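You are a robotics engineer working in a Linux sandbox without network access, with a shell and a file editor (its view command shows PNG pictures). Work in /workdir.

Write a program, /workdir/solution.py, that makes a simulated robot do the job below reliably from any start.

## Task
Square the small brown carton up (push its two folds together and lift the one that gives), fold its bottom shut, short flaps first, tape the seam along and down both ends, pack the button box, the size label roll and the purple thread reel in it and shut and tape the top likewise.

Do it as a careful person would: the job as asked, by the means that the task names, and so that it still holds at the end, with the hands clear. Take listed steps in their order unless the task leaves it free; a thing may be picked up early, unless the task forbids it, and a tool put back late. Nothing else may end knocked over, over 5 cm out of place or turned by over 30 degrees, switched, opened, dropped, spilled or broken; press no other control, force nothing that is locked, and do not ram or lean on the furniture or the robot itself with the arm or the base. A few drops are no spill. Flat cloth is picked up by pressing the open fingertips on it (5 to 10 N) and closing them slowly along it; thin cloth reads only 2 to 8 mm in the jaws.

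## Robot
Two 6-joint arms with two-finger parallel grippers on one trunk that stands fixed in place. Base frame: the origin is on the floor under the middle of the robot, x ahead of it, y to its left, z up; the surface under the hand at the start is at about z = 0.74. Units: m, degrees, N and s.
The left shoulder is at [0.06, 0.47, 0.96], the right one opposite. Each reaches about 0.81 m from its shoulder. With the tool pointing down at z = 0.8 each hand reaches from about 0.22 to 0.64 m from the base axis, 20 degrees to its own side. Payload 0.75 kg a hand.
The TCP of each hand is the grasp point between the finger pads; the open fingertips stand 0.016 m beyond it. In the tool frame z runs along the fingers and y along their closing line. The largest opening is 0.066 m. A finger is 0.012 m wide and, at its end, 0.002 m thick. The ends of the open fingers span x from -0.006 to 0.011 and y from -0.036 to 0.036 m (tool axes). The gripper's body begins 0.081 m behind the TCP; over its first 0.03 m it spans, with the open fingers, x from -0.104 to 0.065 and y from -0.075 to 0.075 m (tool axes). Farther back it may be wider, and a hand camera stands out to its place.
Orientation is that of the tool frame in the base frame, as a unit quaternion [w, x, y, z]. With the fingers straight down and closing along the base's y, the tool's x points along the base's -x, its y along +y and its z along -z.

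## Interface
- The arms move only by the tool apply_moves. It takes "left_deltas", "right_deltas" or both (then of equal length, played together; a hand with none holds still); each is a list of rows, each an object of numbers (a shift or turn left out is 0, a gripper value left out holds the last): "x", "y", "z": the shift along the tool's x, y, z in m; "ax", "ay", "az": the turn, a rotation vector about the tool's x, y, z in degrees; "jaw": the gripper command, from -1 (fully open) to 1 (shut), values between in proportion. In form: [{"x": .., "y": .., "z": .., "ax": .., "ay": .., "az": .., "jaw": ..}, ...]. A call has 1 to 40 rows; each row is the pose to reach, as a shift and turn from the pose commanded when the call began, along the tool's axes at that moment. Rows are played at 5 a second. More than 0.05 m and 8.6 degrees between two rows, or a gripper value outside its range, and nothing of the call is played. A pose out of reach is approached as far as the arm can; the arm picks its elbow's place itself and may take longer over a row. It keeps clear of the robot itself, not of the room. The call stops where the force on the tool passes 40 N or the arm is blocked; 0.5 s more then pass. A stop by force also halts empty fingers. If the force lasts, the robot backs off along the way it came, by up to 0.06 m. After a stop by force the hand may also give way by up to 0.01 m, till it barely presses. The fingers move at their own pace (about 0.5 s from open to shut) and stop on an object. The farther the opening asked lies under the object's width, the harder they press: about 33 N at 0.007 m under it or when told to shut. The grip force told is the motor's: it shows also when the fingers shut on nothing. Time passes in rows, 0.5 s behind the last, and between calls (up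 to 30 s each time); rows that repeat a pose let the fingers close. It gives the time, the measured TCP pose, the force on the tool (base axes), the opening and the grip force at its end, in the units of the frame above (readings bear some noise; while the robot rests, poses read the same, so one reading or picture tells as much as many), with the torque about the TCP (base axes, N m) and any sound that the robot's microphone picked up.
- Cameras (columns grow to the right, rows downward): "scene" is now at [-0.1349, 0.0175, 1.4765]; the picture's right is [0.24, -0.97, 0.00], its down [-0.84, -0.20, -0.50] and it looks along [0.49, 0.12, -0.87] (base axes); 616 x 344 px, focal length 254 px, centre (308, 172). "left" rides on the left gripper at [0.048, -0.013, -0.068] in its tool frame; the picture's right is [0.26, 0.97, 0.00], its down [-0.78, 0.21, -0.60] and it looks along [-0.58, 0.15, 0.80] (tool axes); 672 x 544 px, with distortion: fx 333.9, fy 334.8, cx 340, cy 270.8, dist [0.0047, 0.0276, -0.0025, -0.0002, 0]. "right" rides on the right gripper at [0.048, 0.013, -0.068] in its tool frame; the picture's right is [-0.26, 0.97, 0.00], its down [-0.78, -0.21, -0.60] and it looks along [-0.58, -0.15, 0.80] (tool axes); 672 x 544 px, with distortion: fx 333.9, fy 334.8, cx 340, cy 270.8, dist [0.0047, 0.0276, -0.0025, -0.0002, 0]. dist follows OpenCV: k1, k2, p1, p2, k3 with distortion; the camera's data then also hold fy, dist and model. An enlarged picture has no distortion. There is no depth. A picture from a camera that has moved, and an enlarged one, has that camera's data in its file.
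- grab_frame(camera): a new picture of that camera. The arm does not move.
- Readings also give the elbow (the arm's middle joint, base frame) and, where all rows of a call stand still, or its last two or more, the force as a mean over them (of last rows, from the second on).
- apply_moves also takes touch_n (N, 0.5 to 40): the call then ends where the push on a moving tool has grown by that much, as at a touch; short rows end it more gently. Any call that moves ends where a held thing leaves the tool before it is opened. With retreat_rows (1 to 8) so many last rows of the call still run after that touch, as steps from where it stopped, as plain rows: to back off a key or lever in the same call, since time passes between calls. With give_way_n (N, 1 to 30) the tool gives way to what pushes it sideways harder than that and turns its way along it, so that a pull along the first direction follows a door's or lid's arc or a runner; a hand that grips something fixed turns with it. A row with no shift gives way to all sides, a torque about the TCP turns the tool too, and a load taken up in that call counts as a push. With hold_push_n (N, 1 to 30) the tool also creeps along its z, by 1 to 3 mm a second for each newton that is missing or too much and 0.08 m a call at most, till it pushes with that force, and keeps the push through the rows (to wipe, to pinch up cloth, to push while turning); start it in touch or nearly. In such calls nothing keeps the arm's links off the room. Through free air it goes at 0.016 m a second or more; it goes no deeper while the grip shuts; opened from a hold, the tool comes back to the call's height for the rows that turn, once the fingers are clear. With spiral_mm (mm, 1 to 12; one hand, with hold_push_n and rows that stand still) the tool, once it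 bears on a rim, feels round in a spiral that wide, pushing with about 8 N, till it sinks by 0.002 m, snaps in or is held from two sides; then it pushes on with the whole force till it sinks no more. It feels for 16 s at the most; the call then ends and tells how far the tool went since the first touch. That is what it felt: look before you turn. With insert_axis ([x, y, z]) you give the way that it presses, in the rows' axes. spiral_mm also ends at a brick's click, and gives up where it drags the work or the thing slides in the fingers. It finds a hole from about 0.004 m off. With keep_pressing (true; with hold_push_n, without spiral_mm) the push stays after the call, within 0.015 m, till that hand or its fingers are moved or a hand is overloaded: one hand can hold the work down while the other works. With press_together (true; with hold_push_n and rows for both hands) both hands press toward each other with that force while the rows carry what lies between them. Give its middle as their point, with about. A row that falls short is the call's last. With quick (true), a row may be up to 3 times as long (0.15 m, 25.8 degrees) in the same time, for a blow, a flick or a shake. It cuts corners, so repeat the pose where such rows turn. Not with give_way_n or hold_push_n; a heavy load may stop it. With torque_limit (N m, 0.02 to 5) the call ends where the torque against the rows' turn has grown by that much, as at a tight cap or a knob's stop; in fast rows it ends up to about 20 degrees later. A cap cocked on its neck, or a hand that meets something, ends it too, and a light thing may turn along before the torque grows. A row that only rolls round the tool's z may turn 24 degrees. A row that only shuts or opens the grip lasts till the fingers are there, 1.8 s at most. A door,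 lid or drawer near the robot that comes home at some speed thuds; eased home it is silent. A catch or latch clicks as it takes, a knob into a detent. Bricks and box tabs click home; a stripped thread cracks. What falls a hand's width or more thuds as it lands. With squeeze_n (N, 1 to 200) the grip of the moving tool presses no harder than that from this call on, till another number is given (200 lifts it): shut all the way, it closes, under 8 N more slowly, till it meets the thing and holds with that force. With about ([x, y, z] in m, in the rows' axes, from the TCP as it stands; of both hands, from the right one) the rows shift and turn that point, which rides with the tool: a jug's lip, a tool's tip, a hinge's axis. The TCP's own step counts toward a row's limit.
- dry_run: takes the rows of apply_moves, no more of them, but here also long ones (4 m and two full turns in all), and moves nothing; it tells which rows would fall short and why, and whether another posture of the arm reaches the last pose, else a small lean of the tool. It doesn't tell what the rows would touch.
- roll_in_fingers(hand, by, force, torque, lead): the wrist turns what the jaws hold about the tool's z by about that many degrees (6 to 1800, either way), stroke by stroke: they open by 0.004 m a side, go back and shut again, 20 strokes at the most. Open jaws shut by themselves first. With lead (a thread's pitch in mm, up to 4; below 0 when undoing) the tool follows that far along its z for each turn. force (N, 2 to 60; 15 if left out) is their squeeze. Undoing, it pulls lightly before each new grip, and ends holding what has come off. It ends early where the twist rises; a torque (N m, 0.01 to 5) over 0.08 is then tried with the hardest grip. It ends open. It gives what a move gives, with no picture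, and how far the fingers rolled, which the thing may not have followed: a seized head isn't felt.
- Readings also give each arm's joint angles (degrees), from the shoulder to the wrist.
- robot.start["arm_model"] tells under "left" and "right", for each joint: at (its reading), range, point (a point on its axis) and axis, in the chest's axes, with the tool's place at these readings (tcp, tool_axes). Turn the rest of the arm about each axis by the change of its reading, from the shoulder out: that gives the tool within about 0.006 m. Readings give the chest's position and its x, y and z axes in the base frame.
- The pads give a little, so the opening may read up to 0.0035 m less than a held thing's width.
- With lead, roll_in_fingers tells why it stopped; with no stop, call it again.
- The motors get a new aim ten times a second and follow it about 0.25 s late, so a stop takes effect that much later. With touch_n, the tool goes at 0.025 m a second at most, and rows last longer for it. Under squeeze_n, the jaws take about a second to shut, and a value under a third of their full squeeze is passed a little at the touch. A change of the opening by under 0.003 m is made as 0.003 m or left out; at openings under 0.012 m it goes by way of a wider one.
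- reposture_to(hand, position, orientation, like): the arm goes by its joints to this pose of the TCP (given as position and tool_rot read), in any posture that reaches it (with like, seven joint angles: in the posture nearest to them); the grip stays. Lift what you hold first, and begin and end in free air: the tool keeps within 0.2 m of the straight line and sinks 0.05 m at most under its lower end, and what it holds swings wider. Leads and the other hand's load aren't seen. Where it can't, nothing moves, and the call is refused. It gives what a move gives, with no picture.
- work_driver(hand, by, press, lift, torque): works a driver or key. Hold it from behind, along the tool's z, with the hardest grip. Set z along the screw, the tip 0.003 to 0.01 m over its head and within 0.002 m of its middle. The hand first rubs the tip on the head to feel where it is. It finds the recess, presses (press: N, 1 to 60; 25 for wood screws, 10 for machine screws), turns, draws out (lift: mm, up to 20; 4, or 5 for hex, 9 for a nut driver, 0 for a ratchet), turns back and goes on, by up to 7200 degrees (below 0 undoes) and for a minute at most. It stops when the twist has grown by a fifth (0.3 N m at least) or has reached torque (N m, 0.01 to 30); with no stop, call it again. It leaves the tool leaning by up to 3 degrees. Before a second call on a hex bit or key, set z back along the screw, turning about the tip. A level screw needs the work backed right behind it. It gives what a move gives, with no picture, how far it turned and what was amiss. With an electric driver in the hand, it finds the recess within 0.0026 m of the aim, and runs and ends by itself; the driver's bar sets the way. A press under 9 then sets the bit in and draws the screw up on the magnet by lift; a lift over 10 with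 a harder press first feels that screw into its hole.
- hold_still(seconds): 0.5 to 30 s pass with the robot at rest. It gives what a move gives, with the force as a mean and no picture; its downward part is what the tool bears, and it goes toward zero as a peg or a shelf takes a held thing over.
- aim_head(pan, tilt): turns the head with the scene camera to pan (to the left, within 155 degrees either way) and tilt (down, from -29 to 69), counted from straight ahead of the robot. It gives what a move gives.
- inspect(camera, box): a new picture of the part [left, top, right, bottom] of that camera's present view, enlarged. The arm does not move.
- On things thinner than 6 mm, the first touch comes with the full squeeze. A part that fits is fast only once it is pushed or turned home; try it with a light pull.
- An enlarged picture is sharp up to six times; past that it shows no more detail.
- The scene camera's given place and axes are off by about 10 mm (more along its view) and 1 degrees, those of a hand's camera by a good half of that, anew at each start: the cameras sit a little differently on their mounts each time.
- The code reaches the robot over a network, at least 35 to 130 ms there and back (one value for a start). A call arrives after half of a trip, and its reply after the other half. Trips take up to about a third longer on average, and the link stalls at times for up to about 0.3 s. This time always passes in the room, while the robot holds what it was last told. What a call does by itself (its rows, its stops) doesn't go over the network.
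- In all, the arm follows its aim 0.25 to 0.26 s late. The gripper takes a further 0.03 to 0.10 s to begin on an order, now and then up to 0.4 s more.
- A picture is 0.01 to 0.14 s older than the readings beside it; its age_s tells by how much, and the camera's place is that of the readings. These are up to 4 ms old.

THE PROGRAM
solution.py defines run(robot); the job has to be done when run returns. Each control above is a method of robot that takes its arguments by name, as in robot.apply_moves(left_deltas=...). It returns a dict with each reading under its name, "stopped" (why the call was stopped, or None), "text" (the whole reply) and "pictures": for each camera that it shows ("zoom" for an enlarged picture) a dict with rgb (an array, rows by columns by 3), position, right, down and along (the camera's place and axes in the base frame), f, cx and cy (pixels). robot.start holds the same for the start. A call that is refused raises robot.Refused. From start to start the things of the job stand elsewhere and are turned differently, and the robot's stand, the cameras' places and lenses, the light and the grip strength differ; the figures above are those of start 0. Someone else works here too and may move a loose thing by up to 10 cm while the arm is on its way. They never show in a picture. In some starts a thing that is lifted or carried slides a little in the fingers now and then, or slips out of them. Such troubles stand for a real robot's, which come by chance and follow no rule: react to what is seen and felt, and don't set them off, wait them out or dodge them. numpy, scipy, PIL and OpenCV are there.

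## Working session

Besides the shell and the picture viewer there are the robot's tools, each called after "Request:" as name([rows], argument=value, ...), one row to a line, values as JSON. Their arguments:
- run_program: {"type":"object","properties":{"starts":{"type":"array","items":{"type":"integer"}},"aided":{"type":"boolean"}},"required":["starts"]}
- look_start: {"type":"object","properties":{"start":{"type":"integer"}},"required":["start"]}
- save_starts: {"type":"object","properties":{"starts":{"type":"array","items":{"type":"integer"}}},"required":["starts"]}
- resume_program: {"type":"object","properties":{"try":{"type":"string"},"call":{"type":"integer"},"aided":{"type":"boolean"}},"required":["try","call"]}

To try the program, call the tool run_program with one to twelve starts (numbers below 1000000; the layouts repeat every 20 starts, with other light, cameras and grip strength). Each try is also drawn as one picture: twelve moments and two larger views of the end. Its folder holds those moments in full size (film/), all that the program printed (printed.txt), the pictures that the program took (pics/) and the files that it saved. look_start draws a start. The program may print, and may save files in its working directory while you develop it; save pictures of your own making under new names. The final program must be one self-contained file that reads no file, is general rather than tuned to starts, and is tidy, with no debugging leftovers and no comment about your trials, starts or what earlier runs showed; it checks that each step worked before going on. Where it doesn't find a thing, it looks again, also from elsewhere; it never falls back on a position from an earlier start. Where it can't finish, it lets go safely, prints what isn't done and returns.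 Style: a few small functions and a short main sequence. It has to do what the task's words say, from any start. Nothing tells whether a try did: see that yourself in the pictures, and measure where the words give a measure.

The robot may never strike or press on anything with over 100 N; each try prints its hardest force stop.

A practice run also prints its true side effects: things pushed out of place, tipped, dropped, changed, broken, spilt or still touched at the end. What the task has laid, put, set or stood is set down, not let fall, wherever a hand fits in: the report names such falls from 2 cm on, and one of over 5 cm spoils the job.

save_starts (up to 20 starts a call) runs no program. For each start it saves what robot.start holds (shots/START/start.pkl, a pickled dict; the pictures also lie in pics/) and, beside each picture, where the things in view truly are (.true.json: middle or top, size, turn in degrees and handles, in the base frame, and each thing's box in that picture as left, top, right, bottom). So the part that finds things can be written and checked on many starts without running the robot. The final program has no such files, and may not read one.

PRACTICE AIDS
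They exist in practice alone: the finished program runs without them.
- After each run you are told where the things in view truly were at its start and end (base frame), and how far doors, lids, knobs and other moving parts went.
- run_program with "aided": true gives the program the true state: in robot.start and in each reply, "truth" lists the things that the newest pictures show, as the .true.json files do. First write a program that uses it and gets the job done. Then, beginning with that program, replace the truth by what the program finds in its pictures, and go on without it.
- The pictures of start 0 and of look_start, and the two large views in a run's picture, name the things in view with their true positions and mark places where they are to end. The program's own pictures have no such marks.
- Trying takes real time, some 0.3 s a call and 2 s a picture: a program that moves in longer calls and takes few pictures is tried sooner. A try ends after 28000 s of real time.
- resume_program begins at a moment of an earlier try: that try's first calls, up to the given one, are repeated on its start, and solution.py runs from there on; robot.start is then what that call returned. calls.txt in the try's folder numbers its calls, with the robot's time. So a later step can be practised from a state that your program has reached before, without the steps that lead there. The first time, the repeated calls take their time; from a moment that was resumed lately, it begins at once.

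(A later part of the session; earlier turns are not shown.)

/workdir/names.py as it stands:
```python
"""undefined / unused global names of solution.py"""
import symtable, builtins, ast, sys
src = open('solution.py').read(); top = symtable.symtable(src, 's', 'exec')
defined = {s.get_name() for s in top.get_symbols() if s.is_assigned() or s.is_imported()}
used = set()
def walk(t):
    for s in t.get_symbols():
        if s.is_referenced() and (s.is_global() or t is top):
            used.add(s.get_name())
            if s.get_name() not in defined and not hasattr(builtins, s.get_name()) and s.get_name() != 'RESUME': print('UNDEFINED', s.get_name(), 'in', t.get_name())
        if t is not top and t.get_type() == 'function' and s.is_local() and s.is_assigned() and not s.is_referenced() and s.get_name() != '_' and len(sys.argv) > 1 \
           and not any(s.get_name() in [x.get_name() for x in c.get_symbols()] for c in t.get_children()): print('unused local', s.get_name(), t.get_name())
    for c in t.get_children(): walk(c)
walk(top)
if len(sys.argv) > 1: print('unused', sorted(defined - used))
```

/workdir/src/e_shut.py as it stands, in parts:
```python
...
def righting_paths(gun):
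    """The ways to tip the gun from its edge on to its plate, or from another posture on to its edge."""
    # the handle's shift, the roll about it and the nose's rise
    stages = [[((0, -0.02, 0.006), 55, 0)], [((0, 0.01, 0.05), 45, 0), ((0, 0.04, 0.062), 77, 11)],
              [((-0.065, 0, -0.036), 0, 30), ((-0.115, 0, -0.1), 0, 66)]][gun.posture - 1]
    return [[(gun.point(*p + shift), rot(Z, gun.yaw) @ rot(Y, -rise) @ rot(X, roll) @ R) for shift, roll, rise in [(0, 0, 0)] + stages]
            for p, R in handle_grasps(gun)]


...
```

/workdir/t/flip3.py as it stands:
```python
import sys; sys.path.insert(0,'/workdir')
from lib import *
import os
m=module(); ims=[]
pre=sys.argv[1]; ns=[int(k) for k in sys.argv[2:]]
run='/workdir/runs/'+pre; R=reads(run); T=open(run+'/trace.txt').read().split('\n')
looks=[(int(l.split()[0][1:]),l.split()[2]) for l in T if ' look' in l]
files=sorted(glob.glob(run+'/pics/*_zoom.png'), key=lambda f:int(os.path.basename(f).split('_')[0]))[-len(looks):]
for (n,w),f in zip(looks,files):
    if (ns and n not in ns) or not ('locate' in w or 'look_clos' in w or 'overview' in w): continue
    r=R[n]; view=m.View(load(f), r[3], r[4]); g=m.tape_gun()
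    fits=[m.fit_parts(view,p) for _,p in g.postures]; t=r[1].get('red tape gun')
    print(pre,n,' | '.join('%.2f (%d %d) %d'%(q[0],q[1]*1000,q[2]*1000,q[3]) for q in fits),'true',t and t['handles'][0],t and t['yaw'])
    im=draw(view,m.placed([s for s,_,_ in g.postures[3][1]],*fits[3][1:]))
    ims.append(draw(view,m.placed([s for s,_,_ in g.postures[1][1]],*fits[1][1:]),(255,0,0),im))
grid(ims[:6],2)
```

Request:
resume_program(try="099_start113", call=316, aided=true)

```text
start 113: the program ran to its end; ended at 911 s after 81 calls; force stops 0; side effects: none; picture: runs/105_start113/film.png
truly, at the start (base frame, m): small brown carton middle [0.361, -0.241, 0.742], turned -73.0 degrees; button box middle [0.572, 0.003, 0.756], turned -18.0 degrees; small brown carton inside top [0.321, -0.253, 0.808], turned -73.0 degrees; size label roll middle [0.294, -0.04, 0.755], turned -21.0 degrees; purple thread reel middle [0.391, -0.043, 0.769], turned -178.0 degrees; green thumb knob middle [0.349, 0.11, 0.757], turned -90.0 degrees; blue thumb knob middle [0.401, 0.11, 0.757], turned -90.0 degrees; small brown carton back wall middle [0.4, -0.365, 0.75], turned to 178.0 degrees (shut 90.0, open 0.0); tension spring middle [0.349, 0.16, 0.757], turned -90.0 degrees; small brown carton left wall middle [0.353, -0.212, 0.748], turned to 2.0 degrees (shut 90.0, open 0.0); small brown carton back top flap middle [0.478, -0.341, 0.75], turned to 0.0 degrees (shut 90.0, open 0.0); small brown carton back bottom flap middle [0.322, -0.389, 0.75], turned to 0.0 degrees (shut 90.0, open 0.0); yellow thumb knob middle [0.453, 0.11, 0.757], turned -90.0 degrees; small brown carton left bottom flap middle [0.279, -0.235, 0.748], turned to 0.0 degrees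 (shut 90.0, open 0.0); small brown carton left top flap middle [0.427, -0.189, 0.748], turned to 0.0 degrees (shut 90.0, open 0.0); spring peg board middle [0.427, 0.135, 0.747], turned -90.0 degrees
truly, at the end (base frame, m): small brown carton middle [0.313, -0.214, 0.854], turned -31.0 degrees; button box middle [0.572, 0.003, 0.756], turned -18.0 degrees; small brown carton inside top [0.348, -0.157, 0.896], turned -31.0 degrees; size label roll middle [0.434, -0.023, 0.755], turned 50.0 degrees; purple thread reel middle [0.328, 0.006, 0.769], turned 115.0 degrees; eyelet bar middle [0.362, 0.34, 0.75], turned -88.0 degrees; red tape gun middle [0.403, -0.568, 0.769], turned 10.0 degrees; small brown carton front bottom flap middle [0.325, -0.194, 0.925], turned to 45.4 degrees (shut 90.0, open 0.0); tension spring middle [0.349, 0.16, 0.757], turned -90.0 degrees; tension spring middle [0.401, 0.16, 0.757], turned -90.0 degrees; disc peg board middle [0.427, 0.545, 0.753], turned -90.0 degrees; green thumb knob middle [0.349, 0.11, 0.757], turned -90.0 degrees; tension spring middle [0.453, 0.16, 0.757], turned -90.0 degrees; small brown carton right bottom flap middle [0.406, -0.191, 0.899], turned to 89.2 degrees (shut 90.0, open 0.0); blue thumb knob middle [0.401, 0.11, 0.757], turned -90.0 degrees; spring peg board middle [0.427, 0.135, 0.747], turned -90.0 degrees
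truly, parts that move: small brown carton back wall turns from 90 (shut) to 0 (open) degrees: 178 at the start, 178 to 178 on the way, 178 at the end; small brown carton left wall turns from 90 (shut) to 0 (open) degrees: 2 at the start, 2 to 2 on the way, 2 at the end; small brown carton back top flap turns from 90 (shut) to 0 (open) degrees: 0 at the start, 0 to 0 on the way, 0 at the end; small brown carton back bottom flap turns from 90 (shut) to 0 (open) degrees: 0 at the start, 0 to 0 on the way, 0 at the end; small brown carton left bottom flap turns from 90 (shut) to 0 (open) degrees: 0 at the start, 0 to 0 on the way, 0 at the end; small brown carton left top flap turns from 90 (shut) to 0 (open) degrees: 0 at the start, 0 to 0 on the way, 0 at the end; small brown carton front bottom flap turns from 90 (shut) to 0 (open) degrees: 45.4 at the start, 45.4 to 45.4 on the way, 45.4 at the end; small brown carton right bottom flap turns from 90 (shut) to 0 (open) degrees: 89.2 at the start, 89.2 to 89.2 on the way, 89.2 at the end
```

```bash
cd /workdir && for r in 104 105; do python3 t/flip3.py ${r}_start113 | cut -c14-; grep "tidy_gun14.. *<fresh\|grip" runs/${r}_start113/trace.txt | cut -c1-100 | grep -v "w66"; tail -2 runs/${r}_start113/printed.txt; done
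```

```text
272 0.55 (509 -739) 84 | 0.88 (503 -695) 108 | 0.37 (520 -655) 77 | 0.92 (386 -558) 23 true [0.376, -0.57, 0.908] 27.0
273 0.54 (509 -738) 84 | 0.84 (501 -694) 106 | 0.61 (476 -541) -53 | 0.92 (386 -559) 23 true [0.376, -0.57, 0.908] 27.0
284 0.00 (399 -568) -16 | 0.32 (371 -498) 279 | 0.36 (409 -558) 0 | 0.00 (359 -509) 277 true [0.245, -0.616, 0.769] 22.0
287 0.00 (520 83) 305 | 0.43 (341 -541) -24 | 0.35 (411 -559) 0 | 0.37 (305 -465) 287 true [0.245, -0.616, 0.769] 22.0
290 0.46 (254 -612) 15 | 0.73 (255 -613) 21 | 0.38 (410 -557) 0 | 0.37 (282 -463) 301 true [0.245, -0.616, 0.769] 22.0
291 0.49 (253 -610) 14 | 0.74 (255 -611) 21 | 0.39 (297 -624) -12 | 0.39 (283 -465) 299 true [0.245, -0.616, 0.769] 22.0
303 0.53 (336 -591) 0 | 0.93 (332 -593) 10 | 0.22 (359 -613) -22 | 0.35 (358 -460) -55 true [0.318, -0.594, 0.772] 10.0
314 0.90 (350 -655) 1 | 0.84 (339 -648) 19 | 0.46 (479 -663) 185 | 0.41 (374 -544) 334 true [0.336, -0.655, 0.769] 0.0
315 0.93 (349 -653) 0 | 0.83 (339 -648) 19 | 0.47 (475 -657) 188 | 0.54 (389 -525) -62 true [0.336, -0.655, 0.769] 0.0
326 0.91 (326 -600) 10 | 0.87 (320 -597) 31 | 0.32 (302 -579) 70 | 0.64 (350 -466) 330 true [0.315, -0.604, 0.769] 10.0
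#277 t810 grip255<tidy_gun1407 |R (390 -559 881) e(0 -1 -1) F(2 0 4) w34
#278 t814 tidy_gun1409<fresh1852 |R (290 -603 785) e(5 1 3) F(0 6 12) w34
#297 t842 grip255<tidy_gun1407 |R (287 -598 769) e(-1 1 -1) F(1 0 7) w44
#298 t846 tidy_gun1409<fresh1852 |R (360 -593 773) e(-2 -1 3) F(-10 1 18) w39
#308 t867 grip255<tidy_gun1407 |R (366 -587 769) e(-1 1 -1) F(2 -2 2) w44
#309 t871 tidy_gun1409<fresh1852 |R (371 -606 774) e(1 1 -2) F(-6 6 3) w39
#320 t894 grip255<tidy_gun1407 |R (383 -653 752) e(-1 1 -2) F(3 -1 4) w22
#321 t898 tidy_gun1409<fresh1852 |R (361 -596 755) e(-1 -3 1) F(0 -1 2) w22
272 0.22 (503 -583) 116 | 0.26 (485 -559) 124 | 0.73 (488 -581) 136 | 0.17 (392 -490) 105 true [0.488, -0.594, 0.761] 137.0
273 0.22 (503 -583) 116 | 0.27 (486 -560) 124 | 0.72 (487 -581) 136 | 0.19 (378 -474) 45 true [0.488, -0.594, 0.761] 137.0
285 0.00 (503 -715) 102 | 0.35 (305 -589) 7 | 0.73 (317 -593) 10 | 0.14 (357 -531) 1 true [0.306, -0.6, 0.761] 12.0
297 0.54 (515 -758) 87 | 0.86 (506 -718) 107 | 0.39 (523 -679) 79 | 0.94 (387 -564) 0 true [0.378, -0.59, 0.908] 28.0
298 0.54 (514 -762) 87 | 0.85 (504 -711) 106 | 0.63 (483 -557) -55 | 0.92 (388 -576) 23 true [0.378, -0.59, 0.908] 28.0
309 0.00 (402 -586) -18 | 0.32 (378 -514) 275 | 0.37 (415 -574) -2 | 0.18 (303 -497) -11 true [0.245, -0.629, 0.769] 21.0
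312 0.00 (520 83) 305 | 0.45 (347 -559) -25 | 0.00 (535 72) 305 | 0.36 (287 -471) 298 true [0.245, -0.629, 0.769] 21.0
315 0.50 (256 -623) 10 | 0.72 (255 -627) 20 | 0.38 (410 -574) -1 | 0.36 (284 -476) 300 true [0.245, -0.629, 0.769] 21.0
316 0.50 (254 -622) 11 | 0.75 (256 -628) 21 | 0.38 (410 -573) -1 | 0.38 (285 -476) 298 true [0.245, -0.629, 0.769] 21.0
328 0.54 (337 -594) -1 | 0.93 (331 -594) 9 | 0.24 (346 -611) -23 | 0.35 (360 -462) -56 true [0.318, -0.595, 0.772] 9.0
339 0.91 (352 -647) 3 | 0.85 (342 -642) 22 | 0.49 (476 -644) 190 | 0.45 (375 -532) -24 true [0.339, -0.649, 0.769] 2.0
340 0.89 (352 -648) 3 | 0.84 (342 -643) 22 | 0.29 (391 -658) -12 | 0.59 (375 -525) -29 true [0.339, -0.649, 0.769] 2.0
351 0.91 (326 -599) 10 | 0.87 (318 -595) 30 | 0.34 (302 -586) 72 | 0.63 (345 -467) -27 true [0.313, -0.601, 0.769] 10.0
#277 t752 grip255<tidy_gun1407 |R (476 -572 750) e(-1 -1 0) F(-3 0 3) w22
#278 t758 tidy_gun1409<fresh1852 |R (366 -615 756) e(4 3 2) F(7 -1 -5) w22
#279 t760 tidy_gun1409<fresh1852 |R (345 -595 753) e(3 1 3) F(-1 0 7) w22
#290 t783 grip255<tidy_gun1407 |R (331 -590 749) e(-1 1 -1) F(0 0 3) w22
#291 t788 tidy_gun1409<fresh1852 |R (325 -551 808) e(1 0 -4) F(-4 4 1) w22
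#303 t812 grip255<tidy_gun1407 |R (391 -574 882) e(-1 0 0) F(-5 0 2) w35
#304 t817 tidy_gun1409<fresh1852 |R (288 -619 786) e(2 1 4) F(-1 4 9) w34
#322 t845 grip255<tidy_gun1407 |R (288 -615 769) e(-1 1 -1) F(-1 0 4) w39
#323 t848 tidy_gun1409<fresh1852 |R (360 -594 772) e(-2 -1 2) F(-6 0 12) w39
#333 t870 grip255<tidy_gun1407 |R (365 -588 771) e(-1 1 1) F(-3 0 2) w45
#334 t873 tidy_gun1409<fresh1852 |R (370 -607 775) e(0 1 -1) F(-6 6 3) w39
#345 t897 grip255<tidy_gun1407 |R (388 -646 753) e(0 1 -1) F(2 -2 4) w22
#346 t900 tidy_gun1409<fresh1852 |R (363 -594 755) e(1 -2 1) F(1 -1 3) w22
```

```bash
cd /workdir && sed -i 's/\[((-0.065, 0, -0.036), 0, 30), ((-0.115, 0, -0.1), 0, 66)\]/[((-0.04, 0, -0.036), 0, 30), ((-0.06, 0, -0.1), 0, 66)]/' src/e_shut.py
./build.sh; cat build.sh; wc -l solution.py; grep -n "truth\|log(\|open(\|pickle" solution.py; cat src/d_square.py src/f_goods.py
```

```text
unused local p subdivide
unused local R subdivide
unused local jaw subdivide
unused local floor travel
unused local picture genexpr
unused local count blobs
unused local labels blobs
unused local turn placed
unused local covered agreement
unused local nudge calibrate
unused local shifts see_box
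unused local along drag_into_reach
unused local steep tipping_path
unused local lower_tip tipping_path
unused local turns overbend
unused local side carrying_paths
unused local flip carrying_paths
unused local lean carrying_paths
unused local M poses
unused local pitch poses
unused local axis bending_path
unused local p gun_lying
unused local roll gun_lying
unused local along handle_grasps
unused local up handle_grasps
unused local turn sliding_paths
unused local stages sliding_paths
unused local p sliding_paths
unused local R sliding_paths
unused local stages righting_paths
unused local p righting_paths
unused local R righting_paths
unused local lag tape_near_end
unused local across tape_shows
unused local bare free_places
unused local foot free_places
unused ['run']
#!/bin/bash
# ./build.sh dev/xN.py [run:step]  -> solution.py with the debug layer;  ./build.sh -> final
cd /workdir; cat src/*.py > solution.py
[ -z "$1" ] && { python3 names.py all; exit; }
cat dev/zdbg.py $1 >> solution.py; python3 names.py
if [ -n "$2" ]; then d=$(ls -d runs/${2%%:*}* | head -1); l=$(grep "^${2##*:} " $d/ck.txt | tail -1); set -- $l; echo "RESUME = ($1, '$3')" >> solution.py; echo "resume $(basename $d) call $2"; fi
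1717 solution.py


# ---------------------------------------------------------------- squaring up

SEAM_YAW = -33
WALL_MIDDLE = RIM_ON_FLAPS - HEIGHT / 2
PINCH_DEPTH = 0.036


def pin(flat, height):
    """The left hand's pose just short of the ledge by which the lower board sticks out."""
    v = flat.axes[1]
    return flat.point(0.108, -EDGE - 0.008, height), rot(v, -28) @ frame(sin(27) * v - cos(27) * Z, v)


def flat_place(rig, flat, spare=0.0):
    """The nearest place where the flat carton lies clear of the deck and the gun and in both hands' reach."""
    y = np.clip(flat.fold[1], max(-0.075, rig.gun.middle[1] + 0.473), 0.16)
    least_x = 0.41 - rig.left.deck_room(*pin(Flat(np.array([0.41, y, TABLE]), -90), 0.01))
    least_x += np.clip(rig.back - EDGE - least_x, 0.009, 0.018) + spare
    return Flat(np.array([np.clip(flat.point(0.16)[0], least_x, 0.48), y, TABLE]), -90)


def drag(rig, ways, press):
    """Leads something under pressed fingertips along the easiest way, (arm, [first pose, last pose]); it turns only as it slides."""
    arm, ((start, R), (end, turned)) = max(ways, key=lambda way: min(8, way[0].margin(way[1])))
    rig.travel({arm: (start + 0.055 * Z, R, OPEN)})
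    arm.move(start)
    rig.settle(arm)
    pressed = arm.feel() - press
    detour = (start + end) / 2 - max(0, 0.04 - norm(end - start) / 2) * Y
    arm.follow([(at_height(start, pressed),), (at_height(detour, pressed), turned), (at_height(end, pressed),)], step=0.005, turn=1.5)
    for _ in range(2):
        arm.shift((end - arm.where()) * [1, 1, 0], step=0.003)
    arm.move(at_height(arm.where(), start[2] + 0.015), step=0.005)
    rig.park(arm)


def drag_into_reach(rig, spare):
    """Drags the flat carton to where both hands can get at it."""
    for attempt in range(5):
        flat = see_flat(rig)
        goal = flat_place(rig, flat, spare)
        near = norm(goal.point(0.16) - flat.point(0.16)) < 0.012 + 0.003 * attempt and abs(goal.yaw - flat.yaw) < 5 + 2 * attempt
        room, meant = (rig.left.deck_room(*pin(place, 0.01)) for place in (flat, goal))
        if near and room > min(meant, 0.018 + spare) - 0.006 - 0.002 * attempt:
            return
        drag(rig, [(arm, [(f.point(along, 0, 0.025), aim(f.yaw + 90, 90)) for f in (flat, goal)])
                   for along in (0.155, 0.2, 0.11) for arm in (rig.right, rig.left)], 0.012 + 0.003 * attempt)
    raise Failed('the carton could not be brought into reach')


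def lifter(flat, lower_tip, pitch, jaw=OPEN):
    """The right hand with its lower fingertip at a point, set to lift the carton's right fold."""
    (u, v), slant = flat.axes, np.interp(flat.fold[1], [-0.02, 0.11], [30, 10])
    R = rot(v, -pitch) @ frame(sin(slant) * v - cos(slant) * u, Z)
    return lower_tip + jaw / 2 * R[:, 1], R, jaw


def lifter_arc(flat, angles):
    """The right hand's way round the crease between the two lower walls."""
    radii, pitches = np.interp(angles, [0, 60], [0.115, 0.106]), np.interp(angles, [15, 40], [38, 30])
    return [lifter(flat, flat.point(LENGTH + r * cos(a), -0.07, r * sin(a)), pitch) for a, r, pitch in zip(angles, radii, pitches)]


def pin_ledge(arm, v, height):
    """Sets the fingertips on the ledge, from a height over the table, and presses; tells whether they got there."""
    start, R = arm.p, arm.R
    ledge = at_height(start, arm.feel() + height)
    arm.move(ledge + 0.016 * Z - 0.003 * v, R, step=0.005)
    arm.creep([ledge + ahead * v + up * Z for ahead, up in ((-0.002, 0.009), (0, 0.004), (0.003, 0.001), (0.006, 0), (0.01, 0), (0.014, -0.001))])
    if arm.where()[2] > ledge[2] + 0.005:
        return False
    arm.follow([(arm.p + 0.004 * v - 0.008 * Z,), (arm.p + 0.008 * v - 0.024 * Z,)], step=0.002)
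    return True


def lift_fold(rig, flat, pin_height):
    """The left hand pins the lower board by the ledge that sticks out; the right pushes its fold in and up."""
    left, right, (u, v) = rig.left, rig.right, flat.axes
    (ledge, R), beside = pin(flat, 0.02), lifter(flat, flat.point(LENGTH + WIDTH + 0.008, -0.07, 0.02), 38)
    ready = {left: (ledge, R, SHUT), right: beside}
    rig.travel({arm: (p + 0.1 * Z + 0.02 * v, R, jaw) for arm, (p, R, jaw) in ready.items()})
    rig.move({arm: [pose] for arm, pose in ready.items()}, step=0.02)
    rig.settle(left, right)
    floor = replace(flat, fold=flat.fold + (right.feel() - beside[0][2] + 0.02) * Z)
    opened = False
    if pin_ledge(left, v, pin_height):
        right.follow(lifter_arc(floor, [0]), step=0.004)
        rig.move({right: lifter_arc(floor, np.linspace(2, 48, 24)), left: [(left.p + k * v,) for k in np.linspace(0, 0.012, 24)]})
        opened = see_lifted(rig, flat).opening > 35
        right.follow(lifter_arc(floor, np.linspace(48, 12, 14)))
    right.shift(0.05 * u + 0.015 * Z, step=0.01)
    left.follow([(left.p + 0.024 * Z - 0.016 * v,), (left.p + 0.04 * Z - 0.03 * v,), (left.p + 0.13 * Z - 0.03 * v,)], step=0.006)
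    rig.park(left, right)
    return opened


def stands(rig, expected):
    """Whether the carton is seen to stand where it was put."""
    flat, rig.carton = rig.carton, expected
    with suppress(Failed):
        box = see_box(rig, 'angle')
        if norm(box.middle - expected.middle) < 0.05 and box.angle < 45:
            return True
    rig.carton = flat
    return False


def tipping_path(flat):
    """The right hand's way under the upper long flap and up with it, while the jaws close."""
    (u, v), slant = flat.axes, np.interp(flat.fold[1], [0.05, 0.16], [5, 20])
    level, height = frame(cos(slant) * v - sin(slant) * u, -Z), WIDTH * sin(flat.opening) + 1.5 * BOARD
    steep, R = (rot(u, -pitch) @ level for pitch in (52, 38))
    lower_tip = flat.point(0.165, -EDGE - 0.008, height - 0.022)
    path = [(lower_tip - OPEN / 2 * steep[:, 1] + up * Z, steep, OPEN) for up in (0.09, 0.03, 0)]
    for tilt, jaw in zip(np.linspace(0, 38, 12), np.linspace(OPEN, SHUT, 12)):
        path.append((flat.point(0.165, EDGE) + rot(u, -tilt) @ (height * Z - (2 * EDGE - PINCH_DEPTH) * v), R, jaw))
    return path


def stand_up(rig, flat):
    """Takes the opened carton by its upper long flap and stands it on its top flaps."""
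    arm, path = rig.right, tipping_path(flat)
    fold = np.array([min(0.45, rig.back - 0.145), min(flat.fold[1] - 0.02, max(rig.gun.middle[1] + 0.37, -0.04)), TABLE])
    box = Box(fold - 0.157 * Y, -97, flat.opening)
    p = box.wall(0, 1)[0] - 0.052 * box.axes[0] + (FLAP - PINCH_DEPTH) * Z
    R = rot(Z, box.yaw - flat.yaw) @ rot(flat.axes[0], -52) @ path[-1][1]
    rig.travel({arm: path[0]})
    arm.move(*path[1], step=0.015)
    rig.settle(arm, within=0.003)
    arm.follow(path[2:], step=0.007)
    arm.grip(SHUT)
    arm.follow([(arm.p + 0.045 * Z,), (p + 0.025 * Z, R)], step=0.012, turn=4)
    rig.settle(arm, within=0.003)
    arm.move(p - 0.002 * Z, step=0.003)
    arm.grip(0.04)
    arm.shift(-0.06 * R[:, 2], step=0.01)
    rig.park(arm)
    return stands(rig, box)


def open_and_stand(rig):
    for attempt, pin_height in enumerate((0.0065, 0.0055, 0.0075, 0.0045, 0.0065, 0.0055)):
        drag_into_reach(rig, min(0.004 * attempt, 0.012))
        if lift_fold(rig, rig.carton, pin_height) and stand_up(rig, see_lifted(rig, rig.carton)):
            return
    raise Failed('the carton would not open')


def overbend(rig, box, angle):
    """Pushes the two folds together, with the flanks of the shut fingers, till the walls stand at an angle."""
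    arms, folds = (rig.left, rig.right), [at_height(box.corner(k, k), WALL_MIDDLE) for k in (-1, 1)]
    line = unit(folds[1] - folds[0])
    flanks = {arm: np.array([0, -0.012 * arm.side, -0.025]) for arm in arms}

    def push(by, share=0.5, **options):
        rig.move({rig.left: [(rig.left.p + share * by * line,)], rig.right: [(rig.right.p - (1 - share) * by * line,)]}, **options)

    def excess():
        diagonal = norm(LENGTH * X + WIDTH * heading(angle)) + BOARD
        return norm(rig.left.where(flanks[rig.left]) - rig.right.where(flanks[rig.right])) - diagonal

    turns = {rig.left: aim(yaw_of(line) + 52, 25), rig.right: aim(yaw_of(line) + 138, 30)}
    rig.travel({arm: (fold - turns[arm] @ flanks[arm] - 0.025 * arm.side * line + 0.13 * Z, turns[arm], SHUT)
                for arm, fold in zip(arms, folds)})
    rig.move({arm: [(arm.p - 0.13 * Z,)] for arm in arms}, step=0.02)
    rig.settle(*arms)
    push(0.05, step=0.004)
    push(excess(), share=0.15, step=0.004)
    for _ in range(3):
        push(np.clip(excess(), 0, 0.02), step=0.002)
    rig.wait(30)
    rig.carton = Box(at_height(sum(arm.where(flanks[arm]) for arm in arms) / 2, TABLE), yaw_of(line) - 37)
    push(-0.14, step=0.004)
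    rig.park(*arms, clear=1.0)


def square_up(rig):
    angle = 128
    for _ in range(4):
        box = see_box(rig, 'angle')
        if box.angle > 86:
            return
        overbend(rig, box, angle)
        angle += 3
    raise Failed('the carton would not stay square')


def carrying_paths(box, middle, turn):
    """The ways in which a hand that pinches one of the upright flaps can shift and turn the carton."""
    stages = [replace(box, middle=box.middle + k * (middle - box.middle), yaw=box.yaw + k * turn) for k in np.linspace(0, 1, 9)]
    upright = [(0, 1), (0, -1)] + [(1, 0), (-1, 0)] * (not any(box.short_flaps))
    for side, flip, lean in product(upright, (1, -1), (0, -25, 25)):
        walls = [stage.wall(*side) for stage in stages]
        yield [(hinge + 0.03 * Z, rot(inward, lean) @ frame(-Z, flip * inward)) for hinge, inward in walls]


def work_spot(rig):
    """Where the carton is folded and taped: in the left hand's reach, off the leaflet, and beside the goods if may be."""
    x = np.clip(rig.back - 0.19, 0.34, 0.41)
    beside_goods = min([thing.middle[1] - 0.17 for thing in rig.goods], default=0)
    return np.array([x, np.clip(beside_goods, 0.7 * x - 0.408, -0.11), TABLE])


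def set_in_place(rig, to_the_right=0.0):
    """Takes the carton by an upright flap to its place, with its seam running as the tape gun needs it."""
    arm, spot, lead = rig.right, rig.spot - to_the_right * Y, 0
    for attempt in range(5):
        box = see_box(rig, 'angle')
        turn = wrap(SEAM_YAW - box.yaw, 180)
        if norm(spot - box.middle) < 0.013 + 0.003 * attempt and abs(turn) < 4 + attempt and abs(box.angle - WALL_ANGLE[box.rim]) < 10:
            rig.carton = replace(box, yaw=SEAM_YAW - turn, angle=WALL_ANGLE[box.rim])
            return
        lead += turn * (attempt > 0 and abs(turn) < 10)
        turn += lead
        turns = [turn] + [turn - 180 * np.sign(turn)] * int(abs(turn) > 70)
        turn, path = max(((t, path) for t in turns for path in carrying_paths(box, spot, t)),
                         key=lambda way: min(arm.margin(way[1]), 25) + 40 * -way[1][0][1][2, 2])
        (p, R), end = path[0], path[-1][0]
        rig.travel({arm: (p + 0.08 * Z, R, 0.05)})
        arm.move(p, step=0.012)
        rig.settle(arm)
        arm.grip(SHUT)
        arm.follow([(p + 0.014 * Z, R) for p, R in path] + [(end,)], step=0.015, turn=4)
        arm.grip(0.045)
        arm.shift(0.07 * Z, step=0.015)
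        rig.carton = replace(box, middle=spot, yaw=box.yaw + turn, angle=WALL_ANGLE[box.rim])
        rig.park(arm)
    raise Failed('the carton could not be turned')


def carry(rig, box, way, flip=0):
    """Clasps two opposite corners with the open jaws, rolled by flip, and leads the carton through (middle, turn, roll)."""
    arms, (u, v) = (rig.left, rig.right), box.axes
    axis, half_diagonal = unit(u - v), (box.corner(1, -1) - box.corner(-1, 1)) / 2

    def poses(gap, middle, turn=0.0, roll=0.0):
        M, pitch = rot(Z, turn) @ rot(axis, roll), 37 * cos(roll)
        return {arm: (middle + arm.side * M @ ((0.033 - 0.006 * abs(sin(pitch))) * axis - half_diagonal - gap * unit(half_diagonal)),
                      M @ aim(yaw_of(arm.side * axis), pitch) @ rot(Z, flip), OPEN) for arm in arms}

    def go(gap, stages, step):
        rig.move({arm: [poses(gap, *stage)[arm] for stage in stages] for arm in arms}, step=step)

    rig.travel(poses(0.04, way[0][0] + 0.14 * Z))
    go(0.04, way[:1], 0.015)
    rig.settle(*arms)
    go(-0.014, way[:1], 0.004)
    go(-0.014, way[1:], 0.007)
    go(0.035, way[-1:], 0.005)
    rig.park(*arms)


def bring_back(rig):
    """Carries the folded carton back to its place if it has strayed."""
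    for attempt in range(3):
        box = see_box(rig, 'long_flaps')
        turn = wrap(SEAM_YAW - box.yaw, 180)
        box = rig.carton = replace(box, yaw=SEAM_YAW - turn)
        if norm(box.middle - rig.spot) < 0.025 + 0.005 * attempt and abs(turn) < 8 + 2 * attempt:
            return
        start, end = (at_height(p, box.rim - HEIGHT / 2) for p in (box.middle, rig.spot))
        carry(rig, box, [(start,), (start + 0.015 * Z,), (end + 0.015 * Z, turn), (end - 0.003 * Z, turn)])
        rig.carton = replace(box, middle=rig.spot, yaw=SEAM_YAW)
    raise Failed('the carton could not be put straight')


def turn_over(rig):
    box, aloft = see_box(rig), np.array([0.42, -0.12, 0.95])
    start, end = at_height(box.middle, WALL_MIDDLE - 0.018), at_height(box.middle, RIM_ON_BOTTOM - HEIGHT / 2 + 0.018)
    turn = -41 - box.yaw
    carry(rig, box, [(start,), (start + 0.09 * Z,), *((aloft, turn, roll) for roll in np.linspace(0, 180, 38)),
                     (end + 0.09 * Z, turn, 180), (end - 0.004 * Z, turn, 180)], flip=180)
    rig.carton = Box(box.middle, box.yaw + turn - 90, WALL_ANGLE[RIM_ON_BOTTOM], RIM_ON_BOTTOM)


# ---------------------------------------------------------------- handling the goods

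CARRY_HEIGHT = 0.975


def grasp(thing, yaw, pitch):
    """The hand's pose on a thing's top; a long thing is taken nearer to its far end."""
    length, width, height = thing.size
    return thing.point(up=height - 0.016) + 0.4 * (length - width) * heading(yaw), aim(yaw, pitch)


def grasp_yaws(thing):
    return thing.yaw + np.arange(0, 360, 20 if thing.round else 180)


def ease(rig, arm, thing, yaw, pitch):
    """The least room, in mm or degrees, that a grasp leaves to the arm's limits and to the things around."""
    p, R = grasp(thing, yaw, pitch)
    hand, others = p + HAND_HULL @ R.T, [other for other in rig.goods if other.name != thing.name]
    if isinstance(rig.carton, Box):
        others.append(Thing('', [((LENGTH + 0.01, WIDTH + 0.01, HEIGHT + FLAP), [])], None, rig.carton.middle, rig.carton.yaw))
    leaflet = (rig.back + 0.55 * (hand[:, 2] - TABLE) - hand[:, 0])[hand[:, 2] > 0.83].min()
    return min(arm.margin([(p, R)]) + 3, 1000 * min(leaflet, arm.deck_room(p, R), *(other.gap(hand) for other in others)))


def packing_grasp(rig, thing, yaws):
    """The right hand's best grasp that is steep enough to stand the thing in the carton: (ease, yaw, pitch)."""
    return max((min(12, ease(rig, rig.right, thing, yaw, pitch)) - abs(pitch - 80) / 4, yaw, pitch)
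               for yaw in yaws for pitch in (88, 80, 72, 64))


def pick_up(rig, arm, thing, yaw, pitch):
    p, R = grasp(thing, yaw, pitch)
    rig.travel({arm: (at_height(p, CARRY_HEIGHT), R, OPEN)})
    arm.move(p + 0.06 * Z, R)
    rig.settle(arm)
    if has_moved(rig, thing) or not arm.move(p, step=0.008):
        raise Dropped(f'{thing.name} is not where it was')
    arm.take(thing.size[1] - 0.008)
    arm.move(p + 0.05 * Z, step=0.015)


def set_down(rig, arm, thing, above, pose):
    """Lowers the held thing from a point above its place, a little to one side where it catches on something, and lets go."""
    p, R = pose
    arm.move(above, R)
    rig.settle(arm)
    for aside in [0 * X] + [0.01 * heading(yaw_of(R[:, 1]) + turn) for turn in (0, 180, 90, 270)]:
        arm.move(at_height(p + aside, min(arm.p[2] + 0.02, p[2] + 0.06)), R, step=0.008)
        arm.lower(p + aside)
        if arm.where()[2] < p[2] + 0.014:
            break
    arm.grip(thing.size[1] + 0.01)
    arm.follow([(p + 0.06 * Z, R), (above,)], step=0.01)


def free_places(rig, thing, keep_clear):
    """The thing at each place of bare table that is clear of the other goods and of some points."""
    view = rig.look(np.array([0.42, 0.06, TABLE]), 0.38)
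    bare = view.table | (view.outline(placed([1.1 * solid for solid, _, _ in thing.parts], *thing.middle[:2], thing.yaw)) > 0)
    foot = np.vstack([cylinder(0.6 * thing.size[0], (0,)), cylinder(0.02, (0,), -0.035)])
    places = [replace(thing, middle=middle, yaw=60) for middle in cuboid(np.arange(0.29, 0.6, 0.015), np.arange(-0.05, 0.22, 0.015), (TABLE,))]
    return [place for place in places if place.gap(keep_clear) > 0.012 and bare[view.outline([place.middle + foot]) > 0].mean() > 0.97
            and all(other.gap(place.middle) > 0.6 * thing.size[0] + 0.008 for other in rig.goods if other is not thing)]


def ways_aside(rig, thing, keep_clear):
    """The ways to move a thing to a free place, each with its merit: it is easy, and the right hand can take it from there."""
    places = [(packing_grasp(rig, place, [place.yaw])[0], place) for place in free_places(rig, thing, keep_clear)]
    for arm, pitch in product((rig.left, rig.right), (80, 70, 60, 50)):
        first, yaw = max((ease(rig, arm, thing, yaw, pitch), yaw) for yaw in grasp_yaws(thing))
        for later, place in sorted(places, key=lambda pair: -pair[0])[:8]:
            second, last_yaw = max((ease(rig, arm, place, yaw, pitch), yaw) for yaw in grasp_yaws(place))
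            yield min(first, second, later + 3, 10) + later / 4 + pitch / 10, arm, thing, yaw, pitch, place, last_yaw


def set_aside(rig, things, keep_clear):
    """Moves the handiest of some things to a free place, if there is one."""
    ways = [way for thing in things for way in ways_aside(rig, thing, keep_clear)]
    if ways:
        _, arm, thing, yaw, pitch, place, last_yaw = max(ways, key=lambda way: way[0])
        p, R = grasp(place, last_yaw, pitch)
        height = CARRY_HEIGHT if arm is rig.right and isinstance(rig.carton, Box) else p[2] + 0.085
        with rig.attempt():
            pick_up(rig, arm, thing, yaw, pitch)
            arm.move(at_height(arm.p, height), step=0.02)
            rig.travel({arm: (at_height(p, height), R)})
            set_down(rig, arm, thing, p + 0.08 * Z, (p - 0.002 * Z, R))
            thing.middle, thing.yaw = place.middle, place.yaw
        locate(rig, thing)


def make_room(rig):
    """Moves the goods off the places that the carton and the left hand are going to need."""
    flat, spot = flat_place(rig, see_flat(rig)), work_spot(rig)
    p, R = pin(flat, 0.007)
    needed = np.vstack([p + HAND_HULL @ R.T, *(cylinder(radius, (TABLE,), *spot[:2]) for radius in (0.05, 0.09, 0.122)),
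                        *(flat.point(along, across) for along, across in product((0.025, 0.055), np.linspace(-EDGE, EDGE, 13)))])
    for _ in range(5):
        set_aside(rig, [thing for thing in rig.goods if thing.gap(needed) < 0.004], needed)
    rig.spot = work_spot(rig)


def packing_poses(box, thing, yaw, pitch):
    """The hand's poses that stand the held thing in its slot, leaning so that the hand fits between the flaps."""
    (along, across), (p, R) = thing.slot, grasp(thing, yaw, pitch)
    length, width, height = thing.size
    body = cylinder(width / 2, (0, height)) if thing.round else cuboid((-length / 2, length / 2), (-width / 2, width / 2), (0, height))
    body = (placed([body], *thing.middle[:2], thing.yaw)[0] - p) @ R
    for slack in (0, 8, -8):
        R = rot(box.axes[1], -np.degrees(6.2 * along)) @ aim(box.yaw + np.copysign(90, across) + slack, 79)
        yield at_height(box.point(along, across) - R @ body.mean(0), TABLE + 2 * BOARD + 0.001 - (body @ R[2]).min()), R


def put_in(rig, thing, yaw, pitch):
    """Stands the held thing on the carton's floor; once it is over the opening, it can only end up inside."""
    def best_pose(box):
        return max(packing_poses(box, thing, yaw, pitch), key=lambda pose: min(5, arm.margin([pose])))

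    arm = rig.right
    arm.move(at_height(arm.p, CARRY_HEIGHT), step=0.02)
    rig.travel({arm: (at_height(rig.carton.middle, CARRY_HEIGHT), best_pose(rig.carton)[1])})
    rig.goods.remove(thing)
    box = see_box(rig)
    p, R = best_pose(box)
    above = p + (HEIGHT + FLAP + 0.015) * Z - np.copysign(0.014, thing.slot[1]) * box.axes[1]
    set_down(rig, arm, thing, above, (p, R))


def pack(rig):
    """Puts the goods in with the right hand, the handiest first; what it cannot get at is first brought nearer."""
    crowding = 0.175 - min(thing.middle[1] - rig.spot[1] for thing in rig.goods)
    set_in_place(rig, to_the_right=min(crowding, 0.1) if crowding > 0.02 else 0)
    least_ease = 2
    for _ in range(12):
        see_box(rig)
        for thing in rig.goods:
            locate(rig, thing)
        (room, yaw, pitch), thing = max(((packing_grasp(rig, t, grasp_yaws(t)), t) for t in rig.goods), key=lambda pair: pair[0])
        if room < least_ease:
            set_aside(rig, rig.goods, cylinder(0.1, (TABLE,), *rig.carton.middle[:2]))
            least_ease -= 3
            continue
        with rig.attempt():
            pick_up(rig, rig.right, thing, yaw, pitch)
            put_in(rig, thing, yaw, pitch)
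            least_ease = 2
        if not rig.goods:
            return
    raise Failed(' and '.join(thing.name for thing in rig.goods) + ' could not be put in')
```

Request:
run_program(starts=[200,201,202,203,204,205,206,207,208,209])

```text
start 200: the program ran to its end; ended at 1578 s after 661 calls; force stops 0; side effects: none; picture: runs/106_start200/film.png
truly, at the start (base frame, m): small brown carton middle [0.434, -0.114, 0.742], turned -102.0 degrees; button box middle [0.364, 0.104, 0.756], turned 82.0 degrees; small brown carton inside top [0.392, -0.105, 0.808], turned -102.0 degrees; size label roll middle [0.465, 0.052, 0.755], turned 161.0 degrees; purple thread reel middle [0.444, 0.179, 0.769], turned -99.0 degrees; small brown carton back wall middle [0.406, -0.24, 0.75], turned to 178.0 degrees (shut 90.0, open 0.0); small brown carton back bottom flap middle [0.326, -0.223, 0.75], turned to 0.0 degrees (shut 90.0, open 0.0); small brown carton back top flap middle [0.485, -0.258, 0.75], turned to 0.0 degrees (shut 90.0, open 0.0); small brown carton left wall middle [0.44, -0.084, 0.748], turned to 2.0 degrees (shut 90.0, open 0.0); small brown carton front bottom flap middle [0.354, -0.096, 0.742], turned to 0.0 degrees (shut 90.0, open 0.0); small brown carton front top flap middle [0.513, -0.131, 0.742], turned to 0.0 degrees (shut 90.0, open 0.0); small brown carton left bottom flap middle [0.364, -0.068, 0.748], turned to 0.0 degrees (shut 90.0, open 0.0); small brown carton left top flap middle [0.516, -0.101, 0.748], turned to 0.0 degrees (shut 90.0, open 0.0); green thumb knob middle [0.399, 0.26, 0.757], turned -90.0 degrees; blue thumb knob middle [0.451, 0.26, 0.757], turned -90.0 degrees; tension spring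 middle [0.399, 0.31, 0.757], turned -90.0 degrees
truly, at the end (base frame, m): small brown carton middle [0.434, -0.071, 0.79], turned -35.0 degrees; button box middle [0.369, -0.088, 0.763], turned 55.0 degrees; size label roll middle [0.442, -0.11, 0.762], turned 143.0 degrees; purple thread reel middle [0.38, -0.165, 0.772], turned 51.0 degrees; tension spring middle [0.399, 0.31, 0.757], turned -90.0 degrees; green thumb knob middle [0.399, 0.26, 0.757], turned -90.0 degrees; tension spring middle [0.451, 0.31, 0.757], turned -90.0 degrees; blue thumb knob middle [0.451, 0.26, 0.757], turned -90.0 degrees; eyelet bar middle [0.412, 0.49, 0.75], turned -88.0 degrees; red tape gun middle [0.48, -0.442, 0.769], turned -8.0 degrees; yellow t-shirt middle [0.486, -0.657, 0.763], its own corners (two of the hem, then the upper outer ends) [[0.397, -0.677, 0.742], [0.467, -0.736, 0.755], [0.541, -0.745, 0.751], [0.451, -0.556, 0.741]], the middle of its top edge [0.593, -0.69, 0.754], 24% lying open; spring peg board middle [0.477, 0.285, 0.747], turned -90.0 degrees; tension spring middle [0.503, 0.31, 0.757], turned -90.0 degrees; yellow thumb knob middle [0.503, 0.26, 0.757], turned -90.0 degrees; tension spring middle [0.555, 0.31, 0.757], turned -90.0 degrees; red thumb knob middle [0.555, 0.26, 0.757], turned -90.0 degrees
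truly, parts that move: small brown carton back wall turns from 90 (shut) to 0 (open) degrees: 178 at the start, 48.1 to 178 on the way, 92.4 at the end; small brown carton back bottom flap turns from 90 (shut) to 0 (open) degrees: 0 at the start, -3.7 to 90.4 on the way, 90 at the end; small brown carton back top flap turns from 90 (shut) to 0 (open) degrees: 0 at the start, -1.2 to 90.4 on the way, 88.1 at the end; small brown carton left wall turns from 90 (shut) to 0 (open) degrees: 2 at the start, 2 to 131.9 on the way, 87.6 at the end; small brown carton front bottom flap turns from 90 (shut) to 0 (open) degrees: 0 at the start, -1.4 to 90.4 on the way, 90 at the end; small brown carton front top flap turns from 90 (shut) to 0 (open) degrees: 0 at the start, -1.5 to 90.4 on the way, 90.4 at the end; small brown carton left bottom flap turns from 90 (shut) to 0 (open) degrees: 0 at the start, -1.1 to 141.5 on the way, 89.6 at the end; small brown carton left top flap turns from 90 (shut) to 0 (open) degrees: 0 at the start, -0.7 to 144.5 on the way, 90 at the end
The carton is packed and taped.

start 201: the program ran to its end; ended at 1562 s after 626 calls; force stops 0; side effects: none; picture: runs/106_start201/film.png
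truly, at the start (base frame, m): small brown carton middle [0.378, -0.118, 0.742], turned -87.0 degrees; button box middle [0.283, 0.024, 0.756], turned 83.0 degrees; small brown carton inside top [0.336, -0.12, 0.808], turned -87.0 degrees; size label roll middle [0.378, 0.09, 0.755], turned 88.0 degrees; purple thread reel middle [0.532, 0.101, 0.769], turned 134.0 degrees; small brown carton back wall middle [0.386, -0.247, 0.75], turned to 178.0 degrees (shut 90.0, open 0.0); small brown carton back top flap middle [0.467, -0.243, 0.75], turned to 0.0 degrees (shut 90.0, open 0.0); carton leaflet middle [0.61, -0.165, 0.873], turned -89.0 degrees; small brown carton back bottom flap middle [0.305, -0.252, 0.75], turned to 0.0 degrees (shut 90.0, open 0.0); small brown carton front top flap middle [0.46, -0.113, 0.742], turned to 0.0 degrees (shut 90.0, open 0.0); small brown carton left wall middle [0.377, -0.088, 0.748], turned to 2.0 degrees (shut 90.0, open 0.0); small brown carton left top flap middle [0.454, -0.083, 0.748], turned to 0.0 degrees (shut 90.0, open 0.0); small brown carton front bottom flap middle [0.297, -0.123, 0.742], turned to 0.0 degrees (shut 90.0, open 0.0); small brown carton left bottom flap middle [0.299, -0.092, 0.748], turned to 0.0 degrees (shut 90.0, open 0.0); green thumb knob middle [0.349, 0.21, 0.757], turned -90.0 degrees; blue thumb knob middle [0.401, 0.21, 0.757], turned -90.0 degrees
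truly, at the end (base frame, m): small brown carton middle [0.393, -0.098, 0.79], turned -37.0 degrees; button box middle [0.329, -0.109, 0.763], turned 52.0 degrees; small brown carton inside top [0.352, -0.151, 0.748], turned -37.0 degrees; size label roll middle [0.399, -0.147, 0.762], turned 55.0 degrees; purple thread reel middle [0.336, -0.188, 0.772], turned 159.0 degrees; tension spring middle [0.349, 0.26, 0.757], turned -90.0 degrees; eyelet bar middle [0.362, 0.44, 0.75], turned -88.0 degrees; tension spring middle [0.401, 0.26, 0.757], turned -90.0 degrees; green thumb knob middle [0.349, 0.21, 0.757], turned -90.0 degrees; blue thumb knob middle [0.401, 0.21, 0.757], turned -90.0 degrees; tension spring middle [0.453, 0.26, 0.757], turned -90.0 degrees; spring peg board middle [0.427, 0.235, 0.747], turned -90.0 degrees; yellow t-shirt middle [0.436, -0.707, 0.763], its own corners (two of the hem, then the upper outer ends) [[0.347, -0.727, 0.742], [0.417, -0.786, 0.755], [0.491, -0.795, 0.751], [0.401, -0.606, 0.741]], the middle of its top edge [0.543, -0.74, 0.754], 24% lying open; yellow thumb knob middle [0.453, 0.21, 0.757], turned -90.0 degrees; red tape gun middle [0.501, -0.479, 0.769], turned -2.0 degrees; tension spring middle [0.505, 0.26, 0.757], turned -90.0 degrees
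truly, parts that move: small brown carton back wall turns from 90 (shut) to 0 (open) degrees: 178 at the start, 47.6 to 178 on the way, 90.8 at the end; small brown carton back top flap turns from 90 (shut) to 0 (open) degrees: 0 at the start, -1.5 to 90.4 on the way, 89.9 at the end; small brown carton back bottom flap turns from 90 (shut) to 0 (open) degrees: 0 at the start, -1.2 to 90.4 on the way, 90 at the end; small brown carton front top flap turns from 90 (shut) to 0 (open) degrees: 0 at the start, -1.4 to 90.4 on the way, 90.4 at the end; small brown carton left wall turns from 90 (shut) to 0 (open) degrees: 2 at the start, 2 to 132.4 on the way, 89.2 at the end; small brown carton left top flap turns from 90 (shut) to 0 (open) degrees: 0 at the start, -0.3 to 142.1 on the way, 90 at the end; small brown carton front bottom flap turns from 90 (shut) to 0 (open) degrees: 0 at the start, -1.4 to 90.4 on the way, 90 at the end; small brown carton left bottom flap turns from 90 (shut) to 0 (open) degrees: 0 at the start, -1.1 to 143.5 on the way, 89.7 at the end
The carton is packed and taped.

start 202: the program ran to its end; ended at 1947 s after 838 calls; force stops 2, the hardest at 41 N; side effects: none; picture: runs/106_start202/film.png
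truly, at the start (base frame, m): small brown carton middle [0.354, -0.058, 0.742], turned -89.0 degrees; button box middle [0.325, 0.137, 0.756], turned -84.0 degrees; small brown carton inside top [0.312, -0.059, 0.808], turned -89.0 degrees; size label roll middle [0.445, 0.087, 0.755], turned -168.0 degrees; purple thread reel middle [0.485, 0.167, 0.769], turned -140.0 degrees; blue thumb knob middle [0.401, 0.31, 0.757], turned -90.0 degrees; green thumb knob middle [0.349, 0.31, 0.757], turned -90.0 degrees; yellow thumb knob middle [0.453, 0.31, 0.757], turned -90.0 degrees; red thumb knob middle [0.505, 0.31, 0.757], turned -90.0 degrees; small brown carton left top flap middle [0.43, -0.026, 0.748], turned to 0.0 degrees (shut 90.0, open 0.0); small brown carton left wall middle [0.353, -0.028, 0.748], turned to 2.0 degrees (shut 90.0, open 0.0); spring peg board middle [0.427, 0.335, 0.747], turned -90.0 degrees; tension spring middle [0.401, 0.36, 0.757], turned -90.0 degrees; tension spring middle [0.349, 0.36, 0.757], turned -90.0 degrees; tension spring middle [0.453, 0.36, 0.757], turned -90.0 degrees; small brown carton left bottom flap middle [0.276, -0.029, 0.748], turned to 0.0 degrees (shut 90.0, open 0.0)
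truly, at the end (base frame, m): small brown carton middle [0.403, -0.066, 0.79], turned -36.0 degrees; button box middle [0.34, -0.088, 0.763], turned -123.0 degrees; size label roll middle [0.417, -0.109, 0.762], turned -167.0 degrees; purple thread reel middle [0.346, -0.157, 0.772], turned 12.0 degrees; tension spring middle [0.349, 0.36, 0.757], turned -90.0 degrees; green thumb knob middle [0.349, 0.31, 0.757], turned -90.0 degrees; tension spring middle [0.401, 0.36, 0.757], turned -90.0 degrees; blue thumb knob middle [0.401, 0.31, 0.757], turned -90.0 degrees; yellow t-shirt middle [0.433, -0.606, 0.763], its own corners (two of the hem, then the upper outer ends) [[0.347, -0.628, 0.742], [0.419, -0.686, 0.757], [0.493, -0.693, 0.756], [0.396, -0.507, 0.741]], the middle of its top edge [0.543, -0.638, 0.756], 24% lying open; spring peg board middle [0.427, 0.335, 0.747], turned -90.0 degrees; tension spring middle [0.453, 0.36, 0.757], turned -90.0 degrees; yellow thumb knob middle [0.453, 0.31, 0.757], turned -90.0 degrees; eyelet bar middle [0.362, 0.54, 0.75], turned -88.0 degrees; red thumb knob middle [0.505, 0.31, 0.757], turned -90.0 degrees; red tape gun middle [0.505, -0.374, 0.769], turned 7.0 degrees
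truly, parts that move: small brown carton left top flap turns from 90 (shut) to 0 (open) degrees: 0 at the start, -0.8 to 141.5 on the way, 90 at the end; small brown carton left wall turns from 90 (shut) to 0 (open) degrees: 2 at the start, 2 to 131.9 on the way, 88.3 at the end; small brown carton left bottom flap turns from 90 (shut) to 0 (open) degrees: 0 at the start, -9.1 to 143.7 on the way, 89.6 at the end; small brown carton back wall turns from 90 (shut) to 0 (open) degrees: 178 at the start, 48.1 to 178 on the way, 91.7 at the end; small brown carton back bottom flap turns from 90 (shut) to 0 (open) degrees: 0 at the start, -2.8 to 90.4 on the way, 90 at the end; small brown carton front bottom flap turns from 90 (shut) to 0 (open) degrees: 0 at the start, -4.7 to 90.4 on the way, 90 at the end; small brown carton back top flap turns from 90 (shut) to 0 (open) degrees: 0 at the start, -1.6 to 90.4 on the way, 89.5 at the end; small brown carton front top flap turns from 90 (shut) to 0 (open) degrees: 0 at the start, -1.4 to 90.4 on the way, 90.4 at the end
The carton is packed and taped.

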